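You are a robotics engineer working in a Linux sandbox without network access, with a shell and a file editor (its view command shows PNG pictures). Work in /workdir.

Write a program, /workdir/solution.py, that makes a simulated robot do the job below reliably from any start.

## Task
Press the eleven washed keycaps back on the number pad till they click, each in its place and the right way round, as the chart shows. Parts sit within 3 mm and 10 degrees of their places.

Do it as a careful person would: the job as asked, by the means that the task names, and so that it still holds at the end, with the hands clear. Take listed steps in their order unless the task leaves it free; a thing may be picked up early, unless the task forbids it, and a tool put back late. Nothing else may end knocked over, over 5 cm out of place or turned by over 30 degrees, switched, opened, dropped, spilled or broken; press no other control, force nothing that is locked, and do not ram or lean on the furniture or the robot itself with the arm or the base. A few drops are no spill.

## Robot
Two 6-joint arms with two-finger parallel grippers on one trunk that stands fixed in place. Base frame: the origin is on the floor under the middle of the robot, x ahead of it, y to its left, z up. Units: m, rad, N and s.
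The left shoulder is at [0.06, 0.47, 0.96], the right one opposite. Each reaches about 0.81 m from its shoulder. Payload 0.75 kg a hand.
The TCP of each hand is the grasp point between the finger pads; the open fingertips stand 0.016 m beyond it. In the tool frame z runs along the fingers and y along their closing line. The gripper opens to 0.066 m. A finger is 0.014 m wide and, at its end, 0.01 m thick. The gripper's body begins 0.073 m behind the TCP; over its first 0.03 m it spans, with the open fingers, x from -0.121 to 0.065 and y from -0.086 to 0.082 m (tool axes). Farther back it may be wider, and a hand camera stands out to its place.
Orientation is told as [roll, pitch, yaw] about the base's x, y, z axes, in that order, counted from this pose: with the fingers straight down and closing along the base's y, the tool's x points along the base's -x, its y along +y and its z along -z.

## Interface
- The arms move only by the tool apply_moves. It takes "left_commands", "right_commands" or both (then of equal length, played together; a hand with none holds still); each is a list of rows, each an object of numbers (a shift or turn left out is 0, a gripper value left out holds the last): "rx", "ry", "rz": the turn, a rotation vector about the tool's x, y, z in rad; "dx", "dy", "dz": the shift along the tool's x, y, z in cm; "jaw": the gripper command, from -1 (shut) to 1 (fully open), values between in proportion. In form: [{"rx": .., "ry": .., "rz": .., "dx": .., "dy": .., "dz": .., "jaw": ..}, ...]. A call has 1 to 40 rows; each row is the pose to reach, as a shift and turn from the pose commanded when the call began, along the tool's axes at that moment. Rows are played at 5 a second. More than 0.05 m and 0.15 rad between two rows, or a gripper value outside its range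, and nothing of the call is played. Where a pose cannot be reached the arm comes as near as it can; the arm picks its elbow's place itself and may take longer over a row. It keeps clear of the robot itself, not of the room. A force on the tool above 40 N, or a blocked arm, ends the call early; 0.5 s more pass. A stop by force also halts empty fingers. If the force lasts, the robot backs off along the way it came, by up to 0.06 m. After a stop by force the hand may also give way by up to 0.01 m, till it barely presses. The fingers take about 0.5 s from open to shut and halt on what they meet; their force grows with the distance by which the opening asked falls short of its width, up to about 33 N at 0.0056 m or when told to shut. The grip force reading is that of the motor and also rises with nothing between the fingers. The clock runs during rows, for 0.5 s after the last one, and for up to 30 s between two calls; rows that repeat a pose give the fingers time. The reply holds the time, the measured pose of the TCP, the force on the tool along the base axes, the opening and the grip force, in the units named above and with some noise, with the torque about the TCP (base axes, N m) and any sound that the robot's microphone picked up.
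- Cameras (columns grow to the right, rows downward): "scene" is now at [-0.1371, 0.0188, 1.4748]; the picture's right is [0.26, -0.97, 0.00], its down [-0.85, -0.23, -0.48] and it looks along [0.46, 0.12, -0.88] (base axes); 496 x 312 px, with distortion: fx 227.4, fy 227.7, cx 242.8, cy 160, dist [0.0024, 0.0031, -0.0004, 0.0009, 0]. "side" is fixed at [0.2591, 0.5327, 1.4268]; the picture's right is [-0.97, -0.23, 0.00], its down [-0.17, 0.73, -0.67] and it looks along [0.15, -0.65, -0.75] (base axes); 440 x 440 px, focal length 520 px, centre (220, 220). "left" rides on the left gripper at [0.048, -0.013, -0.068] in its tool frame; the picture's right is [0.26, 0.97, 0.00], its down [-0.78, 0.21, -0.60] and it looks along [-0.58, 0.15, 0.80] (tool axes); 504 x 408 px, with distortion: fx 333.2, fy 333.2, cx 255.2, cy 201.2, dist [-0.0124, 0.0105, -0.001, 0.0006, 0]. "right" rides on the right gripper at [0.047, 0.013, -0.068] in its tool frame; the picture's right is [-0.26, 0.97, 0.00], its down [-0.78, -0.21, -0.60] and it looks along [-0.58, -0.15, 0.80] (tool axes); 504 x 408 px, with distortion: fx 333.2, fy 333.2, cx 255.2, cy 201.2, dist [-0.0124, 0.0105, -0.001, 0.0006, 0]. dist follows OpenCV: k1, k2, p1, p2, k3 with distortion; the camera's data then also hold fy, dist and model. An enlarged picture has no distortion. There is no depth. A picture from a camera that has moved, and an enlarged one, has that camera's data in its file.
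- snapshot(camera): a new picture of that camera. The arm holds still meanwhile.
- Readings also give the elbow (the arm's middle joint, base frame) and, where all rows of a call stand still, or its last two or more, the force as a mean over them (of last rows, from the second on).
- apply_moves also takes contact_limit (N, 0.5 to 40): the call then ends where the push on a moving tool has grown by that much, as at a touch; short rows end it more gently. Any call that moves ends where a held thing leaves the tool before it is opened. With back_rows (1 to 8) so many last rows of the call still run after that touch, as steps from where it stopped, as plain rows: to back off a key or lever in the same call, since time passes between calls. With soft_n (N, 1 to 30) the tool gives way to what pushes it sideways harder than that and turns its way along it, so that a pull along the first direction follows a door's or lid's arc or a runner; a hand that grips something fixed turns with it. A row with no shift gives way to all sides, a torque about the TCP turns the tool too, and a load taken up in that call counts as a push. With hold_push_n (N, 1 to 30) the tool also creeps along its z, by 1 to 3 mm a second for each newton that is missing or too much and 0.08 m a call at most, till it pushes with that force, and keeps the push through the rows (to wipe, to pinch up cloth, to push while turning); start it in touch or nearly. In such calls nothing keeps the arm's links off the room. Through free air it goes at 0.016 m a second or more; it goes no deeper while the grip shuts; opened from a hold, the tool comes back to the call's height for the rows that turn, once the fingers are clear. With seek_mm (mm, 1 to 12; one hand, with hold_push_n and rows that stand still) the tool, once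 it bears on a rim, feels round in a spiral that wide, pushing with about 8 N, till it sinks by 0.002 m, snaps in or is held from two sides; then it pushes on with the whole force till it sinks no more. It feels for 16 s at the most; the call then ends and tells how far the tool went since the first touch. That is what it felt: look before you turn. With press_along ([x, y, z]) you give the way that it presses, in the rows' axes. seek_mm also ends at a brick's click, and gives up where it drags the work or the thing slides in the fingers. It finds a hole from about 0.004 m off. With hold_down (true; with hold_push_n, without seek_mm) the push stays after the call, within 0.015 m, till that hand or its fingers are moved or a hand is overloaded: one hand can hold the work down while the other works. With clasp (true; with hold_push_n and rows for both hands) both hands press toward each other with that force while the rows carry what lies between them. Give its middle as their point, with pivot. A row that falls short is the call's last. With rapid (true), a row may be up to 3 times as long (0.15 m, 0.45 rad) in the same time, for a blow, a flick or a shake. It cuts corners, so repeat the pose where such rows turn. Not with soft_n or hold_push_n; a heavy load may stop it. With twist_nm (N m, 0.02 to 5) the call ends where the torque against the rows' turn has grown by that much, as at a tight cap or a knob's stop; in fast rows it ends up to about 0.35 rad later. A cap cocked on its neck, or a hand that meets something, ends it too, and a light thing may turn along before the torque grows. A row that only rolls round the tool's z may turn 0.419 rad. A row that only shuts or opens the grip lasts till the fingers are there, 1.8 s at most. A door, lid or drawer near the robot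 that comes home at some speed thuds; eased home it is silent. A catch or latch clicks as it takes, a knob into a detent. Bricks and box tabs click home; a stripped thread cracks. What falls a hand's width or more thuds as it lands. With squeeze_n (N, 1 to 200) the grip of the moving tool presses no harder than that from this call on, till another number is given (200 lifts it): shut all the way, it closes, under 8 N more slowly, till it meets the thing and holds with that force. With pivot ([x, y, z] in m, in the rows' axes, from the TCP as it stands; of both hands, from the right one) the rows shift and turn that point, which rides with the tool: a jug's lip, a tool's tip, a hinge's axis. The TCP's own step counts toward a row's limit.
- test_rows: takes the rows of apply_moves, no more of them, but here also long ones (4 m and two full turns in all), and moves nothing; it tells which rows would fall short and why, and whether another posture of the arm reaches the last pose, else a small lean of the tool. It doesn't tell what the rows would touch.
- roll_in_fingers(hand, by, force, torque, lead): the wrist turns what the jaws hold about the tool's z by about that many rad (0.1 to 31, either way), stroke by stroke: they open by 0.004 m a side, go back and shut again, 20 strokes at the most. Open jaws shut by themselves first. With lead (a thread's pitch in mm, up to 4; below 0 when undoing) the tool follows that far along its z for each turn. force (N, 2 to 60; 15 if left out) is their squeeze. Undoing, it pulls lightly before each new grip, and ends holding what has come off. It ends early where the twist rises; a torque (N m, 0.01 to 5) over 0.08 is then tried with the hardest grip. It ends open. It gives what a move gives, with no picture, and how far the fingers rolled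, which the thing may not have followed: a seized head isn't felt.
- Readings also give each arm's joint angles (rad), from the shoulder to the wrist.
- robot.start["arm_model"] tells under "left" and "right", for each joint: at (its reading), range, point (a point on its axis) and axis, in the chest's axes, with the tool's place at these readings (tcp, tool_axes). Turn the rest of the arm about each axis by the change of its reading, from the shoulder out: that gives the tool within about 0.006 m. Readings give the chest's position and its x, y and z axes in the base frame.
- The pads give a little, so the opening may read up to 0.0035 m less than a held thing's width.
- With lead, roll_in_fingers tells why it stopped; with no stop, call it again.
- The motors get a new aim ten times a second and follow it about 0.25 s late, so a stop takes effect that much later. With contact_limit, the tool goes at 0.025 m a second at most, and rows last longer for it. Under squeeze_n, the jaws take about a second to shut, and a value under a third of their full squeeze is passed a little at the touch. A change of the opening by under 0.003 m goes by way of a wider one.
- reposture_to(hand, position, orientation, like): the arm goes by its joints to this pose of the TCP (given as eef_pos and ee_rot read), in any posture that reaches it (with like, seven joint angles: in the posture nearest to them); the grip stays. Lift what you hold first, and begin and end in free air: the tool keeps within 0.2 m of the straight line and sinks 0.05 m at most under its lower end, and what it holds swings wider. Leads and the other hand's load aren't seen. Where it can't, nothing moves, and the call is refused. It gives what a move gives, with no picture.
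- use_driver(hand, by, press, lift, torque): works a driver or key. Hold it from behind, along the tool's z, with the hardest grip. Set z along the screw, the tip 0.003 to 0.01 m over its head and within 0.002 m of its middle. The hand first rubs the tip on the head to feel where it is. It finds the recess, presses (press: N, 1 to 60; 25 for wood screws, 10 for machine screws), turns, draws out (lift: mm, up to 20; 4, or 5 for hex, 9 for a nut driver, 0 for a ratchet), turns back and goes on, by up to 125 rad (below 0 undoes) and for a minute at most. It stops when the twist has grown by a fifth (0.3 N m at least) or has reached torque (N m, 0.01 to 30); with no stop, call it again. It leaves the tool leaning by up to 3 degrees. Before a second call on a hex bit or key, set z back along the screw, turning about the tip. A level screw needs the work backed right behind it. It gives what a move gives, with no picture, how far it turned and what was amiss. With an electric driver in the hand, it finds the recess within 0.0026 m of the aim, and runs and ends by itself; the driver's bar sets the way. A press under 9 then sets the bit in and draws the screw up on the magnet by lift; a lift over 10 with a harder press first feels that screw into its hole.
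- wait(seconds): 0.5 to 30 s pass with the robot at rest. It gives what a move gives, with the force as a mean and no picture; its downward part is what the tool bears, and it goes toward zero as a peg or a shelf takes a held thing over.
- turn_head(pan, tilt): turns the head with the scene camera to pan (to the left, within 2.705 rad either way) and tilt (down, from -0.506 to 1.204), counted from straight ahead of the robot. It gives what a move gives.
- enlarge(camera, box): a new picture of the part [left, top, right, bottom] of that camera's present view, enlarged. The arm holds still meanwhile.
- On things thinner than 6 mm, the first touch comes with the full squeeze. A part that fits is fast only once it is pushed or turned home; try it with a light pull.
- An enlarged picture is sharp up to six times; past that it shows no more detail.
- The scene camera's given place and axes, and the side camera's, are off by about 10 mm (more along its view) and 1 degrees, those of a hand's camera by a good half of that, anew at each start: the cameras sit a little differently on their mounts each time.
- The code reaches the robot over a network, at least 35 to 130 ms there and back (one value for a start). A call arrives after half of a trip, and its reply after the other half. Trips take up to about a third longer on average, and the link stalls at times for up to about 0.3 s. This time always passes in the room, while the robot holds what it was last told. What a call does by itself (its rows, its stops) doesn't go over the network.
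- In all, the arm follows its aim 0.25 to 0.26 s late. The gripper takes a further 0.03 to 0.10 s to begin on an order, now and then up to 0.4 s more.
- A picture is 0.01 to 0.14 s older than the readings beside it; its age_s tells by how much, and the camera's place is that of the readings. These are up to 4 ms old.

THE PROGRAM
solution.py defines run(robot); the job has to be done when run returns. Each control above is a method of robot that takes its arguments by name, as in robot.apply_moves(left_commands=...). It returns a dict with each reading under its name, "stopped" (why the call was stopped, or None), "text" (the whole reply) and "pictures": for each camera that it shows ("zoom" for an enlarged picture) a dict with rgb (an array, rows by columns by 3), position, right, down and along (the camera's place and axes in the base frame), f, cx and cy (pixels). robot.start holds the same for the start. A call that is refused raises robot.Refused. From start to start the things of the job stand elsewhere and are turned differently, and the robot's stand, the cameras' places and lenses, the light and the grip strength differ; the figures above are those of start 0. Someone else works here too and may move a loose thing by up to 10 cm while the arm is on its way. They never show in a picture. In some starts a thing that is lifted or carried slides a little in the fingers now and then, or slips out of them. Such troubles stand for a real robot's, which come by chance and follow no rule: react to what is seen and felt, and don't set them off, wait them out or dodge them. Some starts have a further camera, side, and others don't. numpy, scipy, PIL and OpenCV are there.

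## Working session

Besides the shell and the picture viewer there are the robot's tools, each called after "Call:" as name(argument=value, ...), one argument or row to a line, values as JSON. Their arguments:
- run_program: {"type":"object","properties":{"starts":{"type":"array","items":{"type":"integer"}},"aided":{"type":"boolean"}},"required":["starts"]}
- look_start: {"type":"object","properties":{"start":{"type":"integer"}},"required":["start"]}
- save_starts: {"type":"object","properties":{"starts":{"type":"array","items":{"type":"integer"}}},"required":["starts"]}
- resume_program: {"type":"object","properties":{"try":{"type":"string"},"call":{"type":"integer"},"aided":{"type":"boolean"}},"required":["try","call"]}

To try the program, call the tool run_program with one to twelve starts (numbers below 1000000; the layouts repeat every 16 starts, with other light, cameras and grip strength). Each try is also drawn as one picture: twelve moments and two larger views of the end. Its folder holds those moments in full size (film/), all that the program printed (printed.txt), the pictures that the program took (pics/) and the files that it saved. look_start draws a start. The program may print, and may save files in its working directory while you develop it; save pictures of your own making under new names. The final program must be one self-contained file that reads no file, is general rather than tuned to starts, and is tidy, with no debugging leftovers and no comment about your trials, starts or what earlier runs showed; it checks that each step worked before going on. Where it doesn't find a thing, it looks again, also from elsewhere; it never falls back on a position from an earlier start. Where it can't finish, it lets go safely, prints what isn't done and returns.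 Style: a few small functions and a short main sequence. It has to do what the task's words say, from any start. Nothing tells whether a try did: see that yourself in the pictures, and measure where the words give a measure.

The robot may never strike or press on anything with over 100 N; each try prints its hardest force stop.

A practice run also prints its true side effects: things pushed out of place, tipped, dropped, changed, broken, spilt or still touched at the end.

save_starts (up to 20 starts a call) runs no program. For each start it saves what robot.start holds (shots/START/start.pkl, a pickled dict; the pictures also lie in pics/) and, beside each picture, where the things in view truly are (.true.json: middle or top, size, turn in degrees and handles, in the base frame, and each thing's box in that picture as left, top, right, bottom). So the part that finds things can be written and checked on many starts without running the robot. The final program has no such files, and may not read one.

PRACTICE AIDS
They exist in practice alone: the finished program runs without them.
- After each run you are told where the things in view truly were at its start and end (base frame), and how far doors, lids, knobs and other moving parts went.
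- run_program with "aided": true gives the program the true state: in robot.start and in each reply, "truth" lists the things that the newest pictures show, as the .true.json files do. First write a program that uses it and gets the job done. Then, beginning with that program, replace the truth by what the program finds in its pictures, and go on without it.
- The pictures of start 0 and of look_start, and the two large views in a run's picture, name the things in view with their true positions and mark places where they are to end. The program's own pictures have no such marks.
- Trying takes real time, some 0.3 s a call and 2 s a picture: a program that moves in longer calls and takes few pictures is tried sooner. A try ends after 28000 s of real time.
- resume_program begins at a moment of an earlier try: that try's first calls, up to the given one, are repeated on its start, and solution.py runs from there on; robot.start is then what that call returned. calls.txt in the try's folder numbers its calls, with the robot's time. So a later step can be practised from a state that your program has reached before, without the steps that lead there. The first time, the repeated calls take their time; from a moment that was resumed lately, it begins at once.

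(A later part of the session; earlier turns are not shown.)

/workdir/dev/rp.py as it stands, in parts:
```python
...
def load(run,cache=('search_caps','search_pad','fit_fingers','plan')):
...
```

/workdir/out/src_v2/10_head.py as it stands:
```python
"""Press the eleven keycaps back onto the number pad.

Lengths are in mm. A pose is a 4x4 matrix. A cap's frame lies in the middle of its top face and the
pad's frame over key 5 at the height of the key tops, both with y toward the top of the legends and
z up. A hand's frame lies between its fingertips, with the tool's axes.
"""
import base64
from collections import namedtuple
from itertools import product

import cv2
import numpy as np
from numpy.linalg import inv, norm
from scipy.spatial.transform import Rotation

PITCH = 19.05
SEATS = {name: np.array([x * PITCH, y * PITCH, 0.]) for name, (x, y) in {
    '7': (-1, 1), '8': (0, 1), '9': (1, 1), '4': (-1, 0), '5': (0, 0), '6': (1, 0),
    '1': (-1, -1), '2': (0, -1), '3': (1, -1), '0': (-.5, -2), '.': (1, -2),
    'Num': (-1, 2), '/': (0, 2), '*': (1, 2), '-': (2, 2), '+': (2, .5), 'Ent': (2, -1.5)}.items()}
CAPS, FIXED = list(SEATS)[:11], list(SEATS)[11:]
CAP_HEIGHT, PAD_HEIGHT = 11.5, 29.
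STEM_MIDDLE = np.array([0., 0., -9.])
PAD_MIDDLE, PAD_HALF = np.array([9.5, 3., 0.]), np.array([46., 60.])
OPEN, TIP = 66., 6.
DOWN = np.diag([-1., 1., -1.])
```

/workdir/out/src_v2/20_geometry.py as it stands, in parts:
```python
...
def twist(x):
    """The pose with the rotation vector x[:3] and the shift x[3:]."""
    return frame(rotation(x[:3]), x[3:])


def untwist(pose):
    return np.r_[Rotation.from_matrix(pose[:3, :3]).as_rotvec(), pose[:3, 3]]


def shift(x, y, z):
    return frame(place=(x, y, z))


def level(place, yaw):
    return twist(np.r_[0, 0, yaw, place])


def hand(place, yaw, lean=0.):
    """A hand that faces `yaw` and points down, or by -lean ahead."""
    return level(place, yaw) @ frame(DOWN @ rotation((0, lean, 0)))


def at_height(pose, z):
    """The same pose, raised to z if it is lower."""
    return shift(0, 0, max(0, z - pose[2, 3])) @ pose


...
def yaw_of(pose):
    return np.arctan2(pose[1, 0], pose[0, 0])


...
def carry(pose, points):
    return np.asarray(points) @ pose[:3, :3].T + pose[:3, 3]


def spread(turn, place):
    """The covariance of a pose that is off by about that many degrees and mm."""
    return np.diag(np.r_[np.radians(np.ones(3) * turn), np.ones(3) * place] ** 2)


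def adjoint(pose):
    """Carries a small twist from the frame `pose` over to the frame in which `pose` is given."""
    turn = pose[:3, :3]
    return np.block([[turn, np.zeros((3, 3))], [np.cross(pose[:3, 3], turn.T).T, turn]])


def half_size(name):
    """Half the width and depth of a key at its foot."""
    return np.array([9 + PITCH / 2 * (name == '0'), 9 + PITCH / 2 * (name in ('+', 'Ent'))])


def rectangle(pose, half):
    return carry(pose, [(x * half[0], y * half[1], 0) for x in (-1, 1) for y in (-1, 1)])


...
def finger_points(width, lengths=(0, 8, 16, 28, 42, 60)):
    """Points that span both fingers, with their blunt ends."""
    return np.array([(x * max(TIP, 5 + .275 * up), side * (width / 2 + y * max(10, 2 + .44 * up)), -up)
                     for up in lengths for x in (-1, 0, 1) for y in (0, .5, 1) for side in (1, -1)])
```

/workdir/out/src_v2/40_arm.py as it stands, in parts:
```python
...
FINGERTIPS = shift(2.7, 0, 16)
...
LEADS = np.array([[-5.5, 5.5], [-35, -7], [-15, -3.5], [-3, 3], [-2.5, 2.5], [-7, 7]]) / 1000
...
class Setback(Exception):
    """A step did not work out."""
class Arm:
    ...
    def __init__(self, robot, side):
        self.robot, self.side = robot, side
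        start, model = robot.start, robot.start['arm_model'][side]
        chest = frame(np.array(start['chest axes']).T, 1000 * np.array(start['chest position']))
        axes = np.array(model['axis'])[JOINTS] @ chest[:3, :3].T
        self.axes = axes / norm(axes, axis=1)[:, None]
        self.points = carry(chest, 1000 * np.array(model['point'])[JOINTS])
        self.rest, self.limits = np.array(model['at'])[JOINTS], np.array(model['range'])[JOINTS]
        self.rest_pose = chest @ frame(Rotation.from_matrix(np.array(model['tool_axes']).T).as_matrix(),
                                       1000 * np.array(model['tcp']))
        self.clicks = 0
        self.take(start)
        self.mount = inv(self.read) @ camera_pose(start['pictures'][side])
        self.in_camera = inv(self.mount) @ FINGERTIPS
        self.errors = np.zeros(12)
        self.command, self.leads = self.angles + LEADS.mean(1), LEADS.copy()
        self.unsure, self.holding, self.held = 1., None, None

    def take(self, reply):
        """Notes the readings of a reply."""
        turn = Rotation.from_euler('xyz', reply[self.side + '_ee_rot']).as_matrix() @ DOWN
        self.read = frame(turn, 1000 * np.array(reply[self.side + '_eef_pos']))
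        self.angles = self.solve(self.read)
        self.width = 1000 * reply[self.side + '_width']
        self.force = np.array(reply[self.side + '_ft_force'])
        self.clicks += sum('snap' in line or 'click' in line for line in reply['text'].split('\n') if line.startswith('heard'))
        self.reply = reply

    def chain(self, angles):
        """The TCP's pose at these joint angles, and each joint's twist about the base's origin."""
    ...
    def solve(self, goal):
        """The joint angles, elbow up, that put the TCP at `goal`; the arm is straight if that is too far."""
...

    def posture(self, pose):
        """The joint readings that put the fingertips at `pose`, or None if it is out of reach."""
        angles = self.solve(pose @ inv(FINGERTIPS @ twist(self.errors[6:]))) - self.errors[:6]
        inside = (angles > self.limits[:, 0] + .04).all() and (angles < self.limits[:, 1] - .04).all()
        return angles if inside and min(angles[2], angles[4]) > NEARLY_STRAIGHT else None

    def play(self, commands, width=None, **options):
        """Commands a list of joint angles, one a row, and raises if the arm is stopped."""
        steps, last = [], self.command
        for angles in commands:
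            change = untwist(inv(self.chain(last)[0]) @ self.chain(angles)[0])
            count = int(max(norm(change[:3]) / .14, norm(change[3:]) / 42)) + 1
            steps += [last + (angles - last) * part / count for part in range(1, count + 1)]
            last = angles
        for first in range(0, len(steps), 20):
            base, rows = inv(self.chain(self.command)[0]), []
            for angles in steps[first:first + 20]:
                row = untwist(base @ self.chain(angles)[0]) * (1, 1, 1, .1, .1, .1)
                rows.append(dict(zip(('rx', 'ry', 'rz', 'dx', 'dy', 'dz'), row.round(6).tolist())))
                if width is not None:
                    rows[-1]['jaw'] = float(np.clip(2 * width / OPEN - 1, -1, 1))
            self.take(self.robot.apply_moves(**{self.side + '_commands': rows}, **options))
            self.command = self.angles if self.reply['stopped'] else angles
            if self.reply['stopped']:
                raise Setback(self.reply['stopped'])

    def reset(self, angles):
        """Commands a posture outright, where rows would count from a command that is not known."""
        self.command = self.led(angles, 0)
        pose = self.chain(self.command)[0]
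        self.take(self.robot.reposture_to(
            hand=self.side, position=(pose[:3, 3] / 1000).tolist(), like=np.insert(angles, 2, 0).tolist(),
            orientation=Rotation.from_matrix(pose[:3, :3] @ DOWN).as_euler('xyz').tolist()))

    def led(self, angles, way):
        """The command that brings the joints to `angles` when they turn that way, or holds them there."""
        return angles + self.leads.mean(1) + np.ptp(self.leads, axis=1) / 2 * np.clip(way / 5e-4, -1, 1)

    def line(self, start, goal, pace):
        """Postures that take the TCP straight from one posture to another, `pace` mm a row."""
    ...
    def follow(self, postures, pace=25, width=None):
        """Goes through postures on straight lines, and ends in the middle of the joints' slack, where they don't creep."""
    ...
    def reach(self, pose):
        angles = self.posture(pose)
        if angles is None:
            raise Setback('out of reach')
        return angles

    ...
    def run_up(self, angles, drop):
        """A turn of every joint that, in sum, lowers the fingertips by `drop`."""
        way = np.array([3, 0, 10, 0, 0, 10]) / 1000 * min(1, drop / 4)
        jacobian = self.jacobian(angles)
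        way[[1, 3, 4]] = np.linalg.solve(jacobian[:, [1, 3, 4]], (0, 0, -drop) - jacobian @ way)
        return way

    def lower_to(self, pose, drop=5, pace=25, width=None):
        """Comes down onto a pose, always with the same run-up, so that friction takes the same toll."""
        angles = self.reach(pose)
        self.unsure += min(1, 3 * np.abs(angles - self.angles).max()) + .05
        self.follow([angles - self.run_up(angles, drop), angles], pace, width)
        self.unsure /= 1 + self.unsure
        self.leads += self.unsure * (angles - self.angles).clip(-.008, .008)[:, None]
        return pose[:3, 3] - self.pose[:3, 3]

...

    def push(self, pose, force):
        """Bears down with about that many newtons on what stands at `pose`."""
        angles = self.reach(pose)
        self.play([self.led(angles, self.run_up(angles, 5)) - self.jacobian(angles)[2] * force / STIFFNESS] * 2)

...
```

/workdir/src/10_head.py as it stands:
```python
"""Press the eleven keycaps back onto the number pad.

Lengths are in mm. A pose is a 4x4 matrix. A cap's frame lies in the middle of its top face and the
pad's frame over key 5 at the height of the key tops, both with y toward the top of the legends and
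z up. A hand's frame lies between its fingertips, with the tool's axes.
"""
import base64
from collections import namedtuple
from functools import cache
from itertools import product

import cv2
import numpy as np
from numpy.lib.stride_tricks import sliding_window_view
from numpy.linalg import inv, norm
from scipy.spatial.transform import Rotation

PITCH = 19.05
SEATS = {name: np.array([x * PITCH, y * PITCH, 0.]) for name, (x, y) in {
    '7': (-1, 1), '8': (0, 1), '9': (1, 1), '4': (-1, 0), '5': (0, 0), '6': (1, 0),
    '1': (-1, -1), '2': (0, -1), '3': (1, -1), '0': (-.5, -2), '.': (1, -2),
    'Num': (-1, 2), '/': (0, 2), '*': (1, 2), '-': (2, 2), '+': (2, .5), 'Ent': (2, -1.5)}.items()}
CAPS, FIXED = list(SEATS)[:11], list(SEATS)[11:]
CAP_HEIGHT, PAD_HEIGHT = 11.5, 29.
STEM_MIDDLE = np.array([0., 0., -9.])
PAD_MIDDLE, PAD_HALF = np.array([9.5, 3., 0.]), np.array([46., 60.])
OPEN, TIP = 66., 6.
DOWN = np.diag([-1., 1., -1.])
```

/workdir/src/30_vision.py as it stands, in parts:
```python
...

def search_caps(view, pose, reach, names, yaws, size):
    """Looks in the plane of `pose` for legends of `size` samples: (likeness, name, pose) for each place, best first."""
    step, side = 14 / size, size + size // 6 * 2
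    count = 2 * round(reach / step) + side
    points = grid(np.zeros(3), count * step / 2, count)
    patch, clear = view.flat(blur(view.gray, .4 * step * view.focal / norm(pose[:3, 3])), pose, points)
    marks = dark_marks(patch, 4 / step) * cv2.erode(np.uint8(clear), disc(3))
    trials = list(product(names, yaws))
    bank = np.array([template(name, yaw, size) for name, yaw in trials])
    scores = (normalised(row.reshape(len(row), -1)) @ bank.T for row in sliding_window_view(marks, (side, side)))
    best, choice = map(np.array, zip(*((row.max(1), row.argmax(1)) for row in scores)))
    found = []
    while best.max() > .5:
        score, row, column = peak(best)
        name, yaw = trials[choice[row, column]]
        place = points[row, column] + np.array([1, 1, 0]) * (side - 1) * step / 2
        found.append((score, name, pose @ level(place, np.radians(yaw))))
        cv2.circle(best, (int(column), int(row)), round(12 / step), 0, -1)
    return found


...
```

View /workdir/out/a1.png

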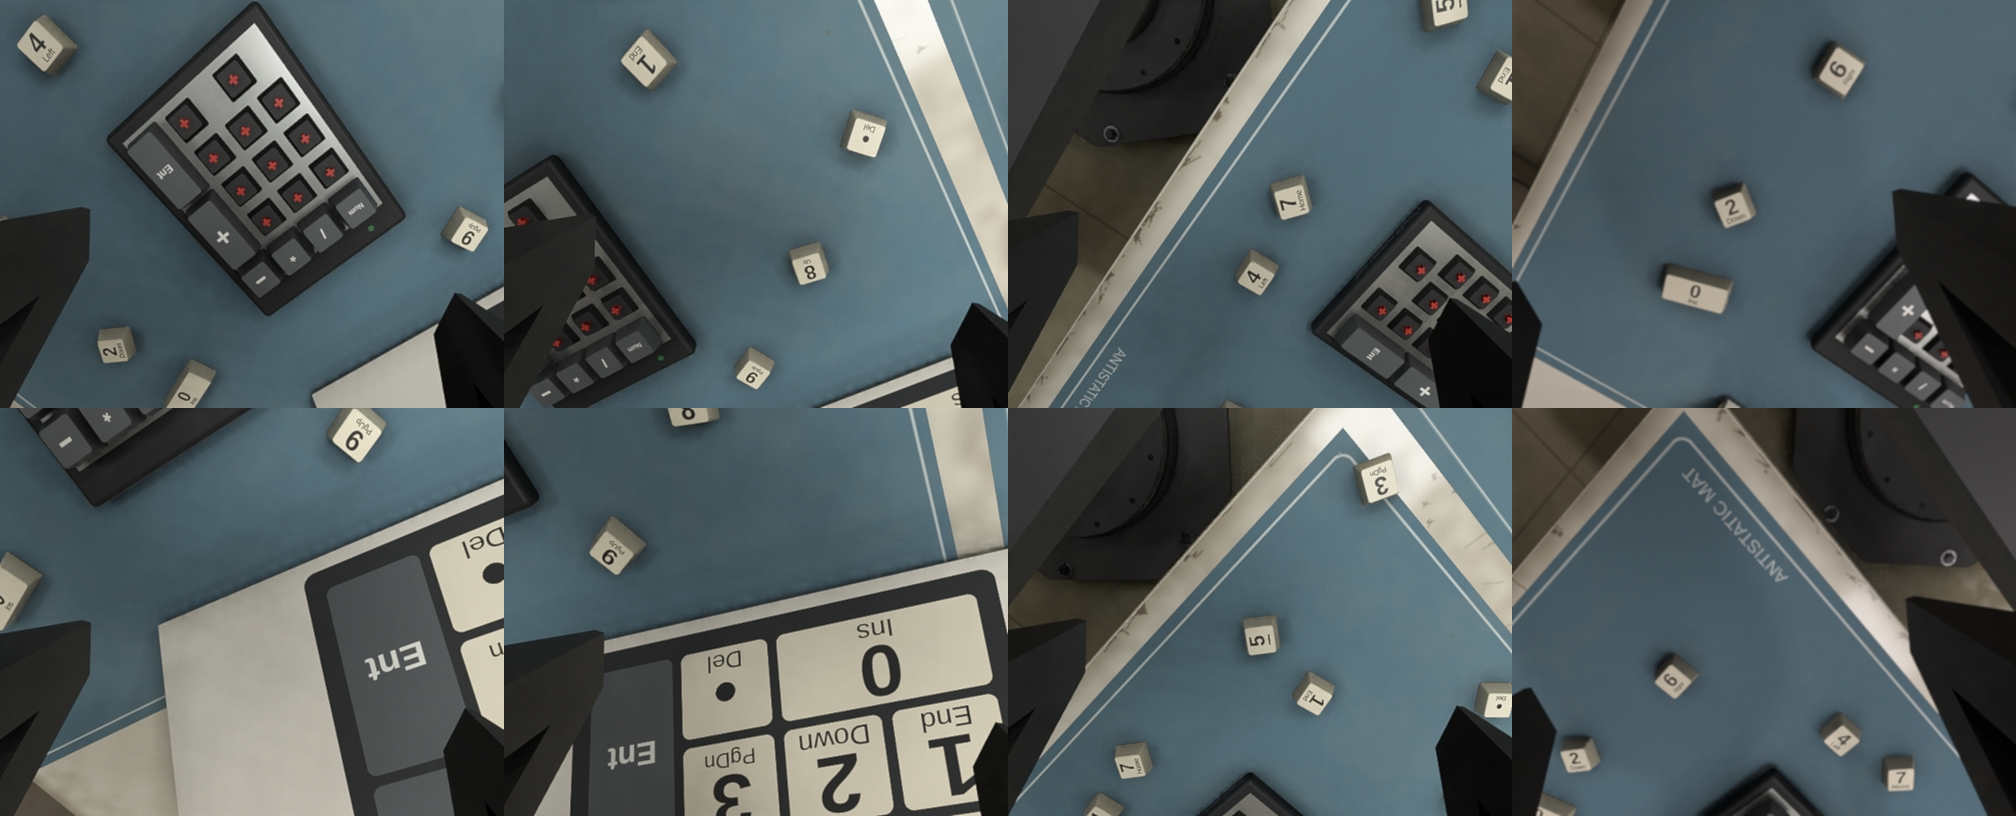

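```bash
cd /workdir; python3 - <<'E'
import re
def sub(path,old,new,count=1):
    s=open(path).read(); assert old in s,(path,old); open(path,'w').write(s.replace(old,new,count))
p='src/40_arm.py'
sub(p,"""        self.command, self.leads = self.angles + LEADS.mean(1), LEADS.copy()
        self.unsure, self.holding, self.held = 1., None, None
""","""        self.trim, self.unsure = np.zeros(6), 1.
        self.command = self.led(self.angles, 0)
        self.holding, self.held, self.direct = None, None, False
""")
sub(p,"""        self.force = np.array(reply[self.side + '_ft_force'])
        self.clicks += sum('snap' in line or 'click' in line for line in reply['text'].split('\\n') if line.startswith('heard'))
        self.reply = reply
""","""        self.touching = reply[self.side + '_ft_force'][2] > 4
        self.clicks += bool(re.search('^heard.*(snap|click)', reply['text'], re.MULTILINE))
        self.stopped = reply['stopped']
""")
sub(p,"""            self.command = self.angles if self.reply['stopped'] else angles
            if self.reply['stopped']:
                raise Setback(self.reply['stopped'])
""","""            self.command = self.angles if self.stopped else angles
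            if self.stopped:
                raise Setback(self.stopped)
""")
sub(p,"""        self.command = self.led(angles, 0)
        pose = self.chain(self.command)[0]
""","""        pose = self.chain(self.led(angles, 0))[0]
""")
sub(p,""".as_euler('xyz').tolist()))
""",""".as_euler('xyz').tolist()))
        self.command = self.led(angles, 0)
""")
sub(p,"return angles + self.leads.mean(1) + np.ptp(self.leads, axis=1) / 2 * np.clip(way / 5e-4, -1, 1)","return angles + self.trim + LEADS.mean(1) + np.ptp(LEADS, axis=1) / 2 * np.clip(way / 5e-4, -1, 1)")
s=open(p).read(); a=s.index('    def lower_to'); b=s.index('    def push')
s=s[:a]+'''    def lower_to(self, pose, width=None):
        """Comes down onto a pose, always with the same run-up, so that friction takes the same toll."""
        angles = self.reach(pose)
        self.unsure += min(1, 3 * np.abs(angles - self.angles).max()) + .05
        self.follow([angles - self.run_up(angles, 5), angles], width=width)
        if not self.touching:
            self.unsure /= 1 + self.unsure
            self.trim = (self.trim + self.unsure * (angles - self.angles).clip(-.008, .008)).clip(-.014, .014)

    def settle(self, pose, across, upright, width=None):
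        """Lowers the fingertips onto a pose until the readings show them that near to it, or they touch something."""
        for slack in np.linspace(1, 1.6, 9):
            self.lower_to(pose, width)
            miss = (pose - self.pose)[:3, 3]
            if norm(miss[:2]) < across * slack and abs(miss[2]) < upright * slack:
                return True
            if self.touching:
                break
        return False

'''+s[b:]
open(p,'w').write(s)
sub('src/10_head.py','import base64\n','import base64\nimport re\n')
sub('src/30_vision.py',"def search_caps(view, pose, reach, names, yaws, size):","def search_caps(view, pose, reach, names, yaws, size, least=.5):")
sub('src/30_vision.py',"while best.max() > .5:","while best.max() > least:")
E
cat > src/50_world.py <<'E'
# ---------------------------------------------------------------- what is where

DECK_FRONT, DECK_TOP = 180., 845.
SWITCH_TOP = -5.5


class World:
    """A Kalman filter over the arms' errors, the bench's height and the places of the things on it.

    A cap is `known` while it stands on the bench, `seated` once it is on its stem, and then `clicked`.
    """

    def __init__(self, arms):
        self.arms = arms
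        self.slots = {name: slice(25 + 3 * n, 28 + 3 * n) for n, name in enumerate(['pad'] + CAPS)}
        self.state = np.zeros(25 + 3 * len(self.slots))
        errors = np.r_[np.radians([1.5, 1, 1, 2.5, 2, 2.5, .4, .4, .4]), 1, .5, .5]
        self.doubt = np.diag(np.r_[errors, errors, 30, np.ones(3 * len(self.slots))] ** 2)
        self.last = {}
        for n, arm in enumerate(arms):
            arm.errors = self.state[12 * n:12 * n + 12]
            self.last[arm] = arm.angles
        self.known, self.seated, self.clicked = set(), set(), set()
        self.places, self.failures = [], []

    @property
    def bench(self):
        return self.state[24]

    @bench.setter
    def bench(self, height):
        self.state[24] = height

    def pose(self, name):
        yaw, x, y = self.state[self.slots[name]]
        return level((x, y, self.bench + (PAD_HEIGHT if name == 'pad' else CAP_HEIGHT)), yaw)

    def seat(self, name):
        return self.pose('pad') @ shift(*SEATS[name])

    def put(self, name, pose):
        """Starts afresh with a thing at about this pose."""
        slot = self.slots[name]
        self.state[slot] = yaw_of(pose), *pose[:2, 3]
        self.doubt[slot], self.doubt[:, slot] = 0, 0
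        self.doubt[slot, slot] = np.diag([.2, 15, 15]) ** 2
        self.known.add(name)
        self.places += list(rectangle(pose @ shift(*PAD_MIDDLE), PAD_HALF)[:, :2]) if name == 'pad' else [pose[:2, 3]]

    def nudge(self, name):
        """Allows for a thing having been pushed a little."""
        slot = self.slots[name]
        self.doubt[slot, slot] += np.diag([.02, 2, 2]) ** 2

    def expect(self, arm, view, name):
        """A thing's pose in the camera's frame, its covariance, and how it depends on the state."""
        first = 12 * self.arms.index(arm)
        joints = range(first, first + 6)
        self.doubt[joints, joints] += (.002 * np.abs(arm.angles - self.last[arm]).max()) ** 2
        self.last[arm] = arm.angles
        pose, camera = self.pose(name), arm.camera(view)
        effect = np.zeros((6, len(self.state)))
        effect[:, joints] = -adjoint(inv(pose)) @ arm.chain(arm.angles + arm.errors[:6])[1]
        effect[:, first + 6:first + 12] = -adjoint(inv(pose) @ camera @ arm.in_camera)
        effect[5, 24] = 1
        effect[2:5, self.slots[name]] = np.block([[1, np.zeros(2)], [np.zeros((2, 1)), pose[:2, :2].T]])
        return inv(camera) @ pose, effect @ self.doubt @ effect.T + spread(.2, .3), effect

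    def learn(self, expected, pose, doubt):
        guess, prior, effect = expected
        gain = self.doubt @ effect.T @ inv(prior)
        self.state += gain @ untwist(inv(guess) @ pose)
        self.doubt -= gain @ (prior - doubt) @ gain.T

    def heights(self, points, ignore=()):
        """How far points lie above the pad, the loose caps and the robot's deck."""
        tops = np.where(points[:, 0] < DECK_FRONT, DECK_TOP, -np.inf)
        for name in self.known - set(ignore):
            pose = self.pose(name)
            middle, half = (PAD_MIDDLE, PAD_HALF) if name == 'pad' else (0, half_size(name))
            over = (np.abs(carry(inv(pose), points) - middle)[:, :2] < half + 2.5).all(1)
            tops[over] = np.maximum(tops[over], pose[2, 3])
        return points[:, 2] - tops

    def trespass(self, points):
        """How deep points reach into what may stand around the caps: the chart behind, parts at the sides."""
        if not self.places:
            return 0
        low, high = np.min(self.places, 0), np.max(self.places, 0)
        x, y, z = (points - (0, 0, self.bench)).T
        behind = np.minimum(x - high[0] - 25 - z / 2, 285 - z)
        beside = np.minimum(np.maximum(low[1] - y, y - high[1]) - 60, 88 - z)
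        return max(0, behind.max()) + max(0, beside.max()) / 3


def surprise(expected, pose):
    """By how many standard deviations a pose differs from the expected one."""
    change = untwist(inv(expected[0]) @ pose)
    return np.sqrt(change @ np.linalg.solve(expected[1], change))


E
cat > src/55_moving.py <<'E'
# ---------------------------------------------------------------- getting about

BODY = np.array(list(product(np.linspace(-124, 62, 8), np.linspace(-86, 86, 7), (-89, -119))))


def clash(world, pose, width, margin=0., ignore=()):
    """A cost for how badly the hand is in the way of things at this pose."""
    points = carry(pose, np.vstack([BODY, finger_points(width)]))
    deep = margin - world.heights(points, ignore).min()
    low = world.bench + 40 - points[:len(BODY), 2].min()
    return (6 + min(deep, 20) if deep > 0 else 0) + .3 * world.trespass(points) + .1 * max(low, 0)


def travel(world, arm, goal, height=50, width=None):
    """Goes up, across and down to `goal`, as low as is clear of everything."""
    routes = []
    for lift in (0, 15, 35, 60, 100, 150):
        ends = [arm.posture(at_height(pose, world.bench + height + lift)) for pose in (arm.pose, goal)]
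        if any(angles is None for angles in ends):
            continue
        poses = [arm.tips(angles) for angles in arm.line(*ends, 20)]
        cost = max(clash(world, pose, max(arm.width, width or 0), 7) for pose in poses)
        routes.append((cost + lift / 200, ends))
        if cost < .1:
            break
    if not routes:
        raise Setback('out of reach')
    postures = [arm.angles] + min(routes, key=lambda route: route[0])[1] + [arm.reach(goal)]
    arm.follow([angles for last, angles in zip(postures, postures[1:]) if np.abs(angles - last).max() > .002],
               width=width)


def parking(arm):
    return hand((280, arm.outward * 420, 1000), 0)


def park(world, arm):
    if norm((arm.pose - parking(arm))[:3, 3]) > 40:
        travel(world, arm, parking(arm))


def make_room(world, arm):
    for other in world.arms:
        if other is not arm:
            park(world, other)


def bearing(arm, point):
    return np.arctan2(*(point - arm.points[0])[1::-1])


def view_from(world, arm, point, distance, turn=0.):
    """Takes the hand's camera to about that distance from a point; tells whether it could."""
    for farther, part, lean in product((1, 1.3, 1.7), (1, .5, 0), (.15, -.1, -.3, -.5)):
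        back = distance * farther
        pose = hand(point, bearing(arm, point) + turn * part, lean) @ shift(.34 * back - 45, 0, 84 - .94 * back)
        angles = arm.posture(pose)
        if angles is not None and angles[2] > .55 and clash(world, pose, OPEN, 25) < 1:
            make_room(world, arm)
            travel(world, arm, pose, width=None if arm.holding else OPEN)
            return True
    return False


def nearest_arm(world, point):
    """The arm that is busy with a cap, else the one that is best placed for this point."""
    return min(world.arms, key=lambda arm: (
        not arm.holding, norm(point - arm.points[1]) + .15 * norm(point - arm.pose[:3, 3])))


def draw_back(world, arm):
    """Lifts a hand that has met with a setback, and takes note if its cap is gone."""
    stopped = arm.stopped
    if arm.holding and arm.width < 8:
        world.put(arm.holding, arm.pose)
        world.known.discard(arm.holding)
        arm.holding = None
    for height in (50, 30):
        angles = arm.posture(at_height(arm.pose, world.bench + height))
        if angles is not None and (stopped or arm.pose[2, 3] < world.bench + height - 10):
            arm.follow([angles])
            break
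    if stopped:
        arm.reset(arm.angles)


E
python3 - <<'E'
def sub(path,old,new,count=1):
    s=open(path).read(); assert old in s,(path,old); open(path,'w').write(s.replace(old,new,count))
p='/workdir/src/40_arm.py'
sub(p,"        self.clicks = 0\n","        self.outward, self.clicks = np.sign(self.points[0, 1]), 0\n")
sub(p,'''    def posture(self, pose):''','''    def tips(self, angles):
        """Where the fingertips stand at these joint readings."""
        return self.chain(angles + self.errors[:6])[0] @ FINGERTIPS @ twist(self.errors[6:])

    def posture(self, pose):''')
E
python3 - <<'E'
import pickle
st=pickle.load(open('/workdir/shots/3/start.pkl','rb')); print(st.keys()); print(repr(st.get('text'))[:300], st.get('stopped','nokey')); print(st['arm_model']['left']['range'])
E
```

```text
dict_keys(['stopped', 'text', 't', 'left_eef_pos', 'left_ee_rot', 'left_ft_force', 'left_torque', 'left_width', 'left_finger_force', 'left_joint angles', 'left_elbow', 'right_eef_pos', 'right_ee_rot', 'right_ft_force', 'right_torque', 'right_width', 'right_finger_force', 'right_joint angles', 'right_elbow', 'chest position', 'chest axes', 'head pan, tilt', 'pictures', 'arm_model'])
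't: 0.0\nleft_eef_pos: [0.3727, 0.1889, 1.0134]\nleft_ee_rot: [0.014, 0.016, -0.002]\nleft_ft_force: [0.2, 0.1, 0.0]\nleft_torque: [-0.01, -0.01, -0.01]\nleft_width: 0.0661\nleft_finger_force: 0.1\nleft_joint angles: [0.731, 0.229, 0.0, 1.428, 0.002, 1.506, 0.728]\nleft_elbow: [0.1527, 0.3873, 1.238 None
[[-3.05433, 3.05433], [-1.81514, 1.22173], [0.0, 0.0], [0.03491, 3.10669], [-3.05433, 3.05433], [-1.8326, 2.19911], [-3.05433, 3.05433]]
```

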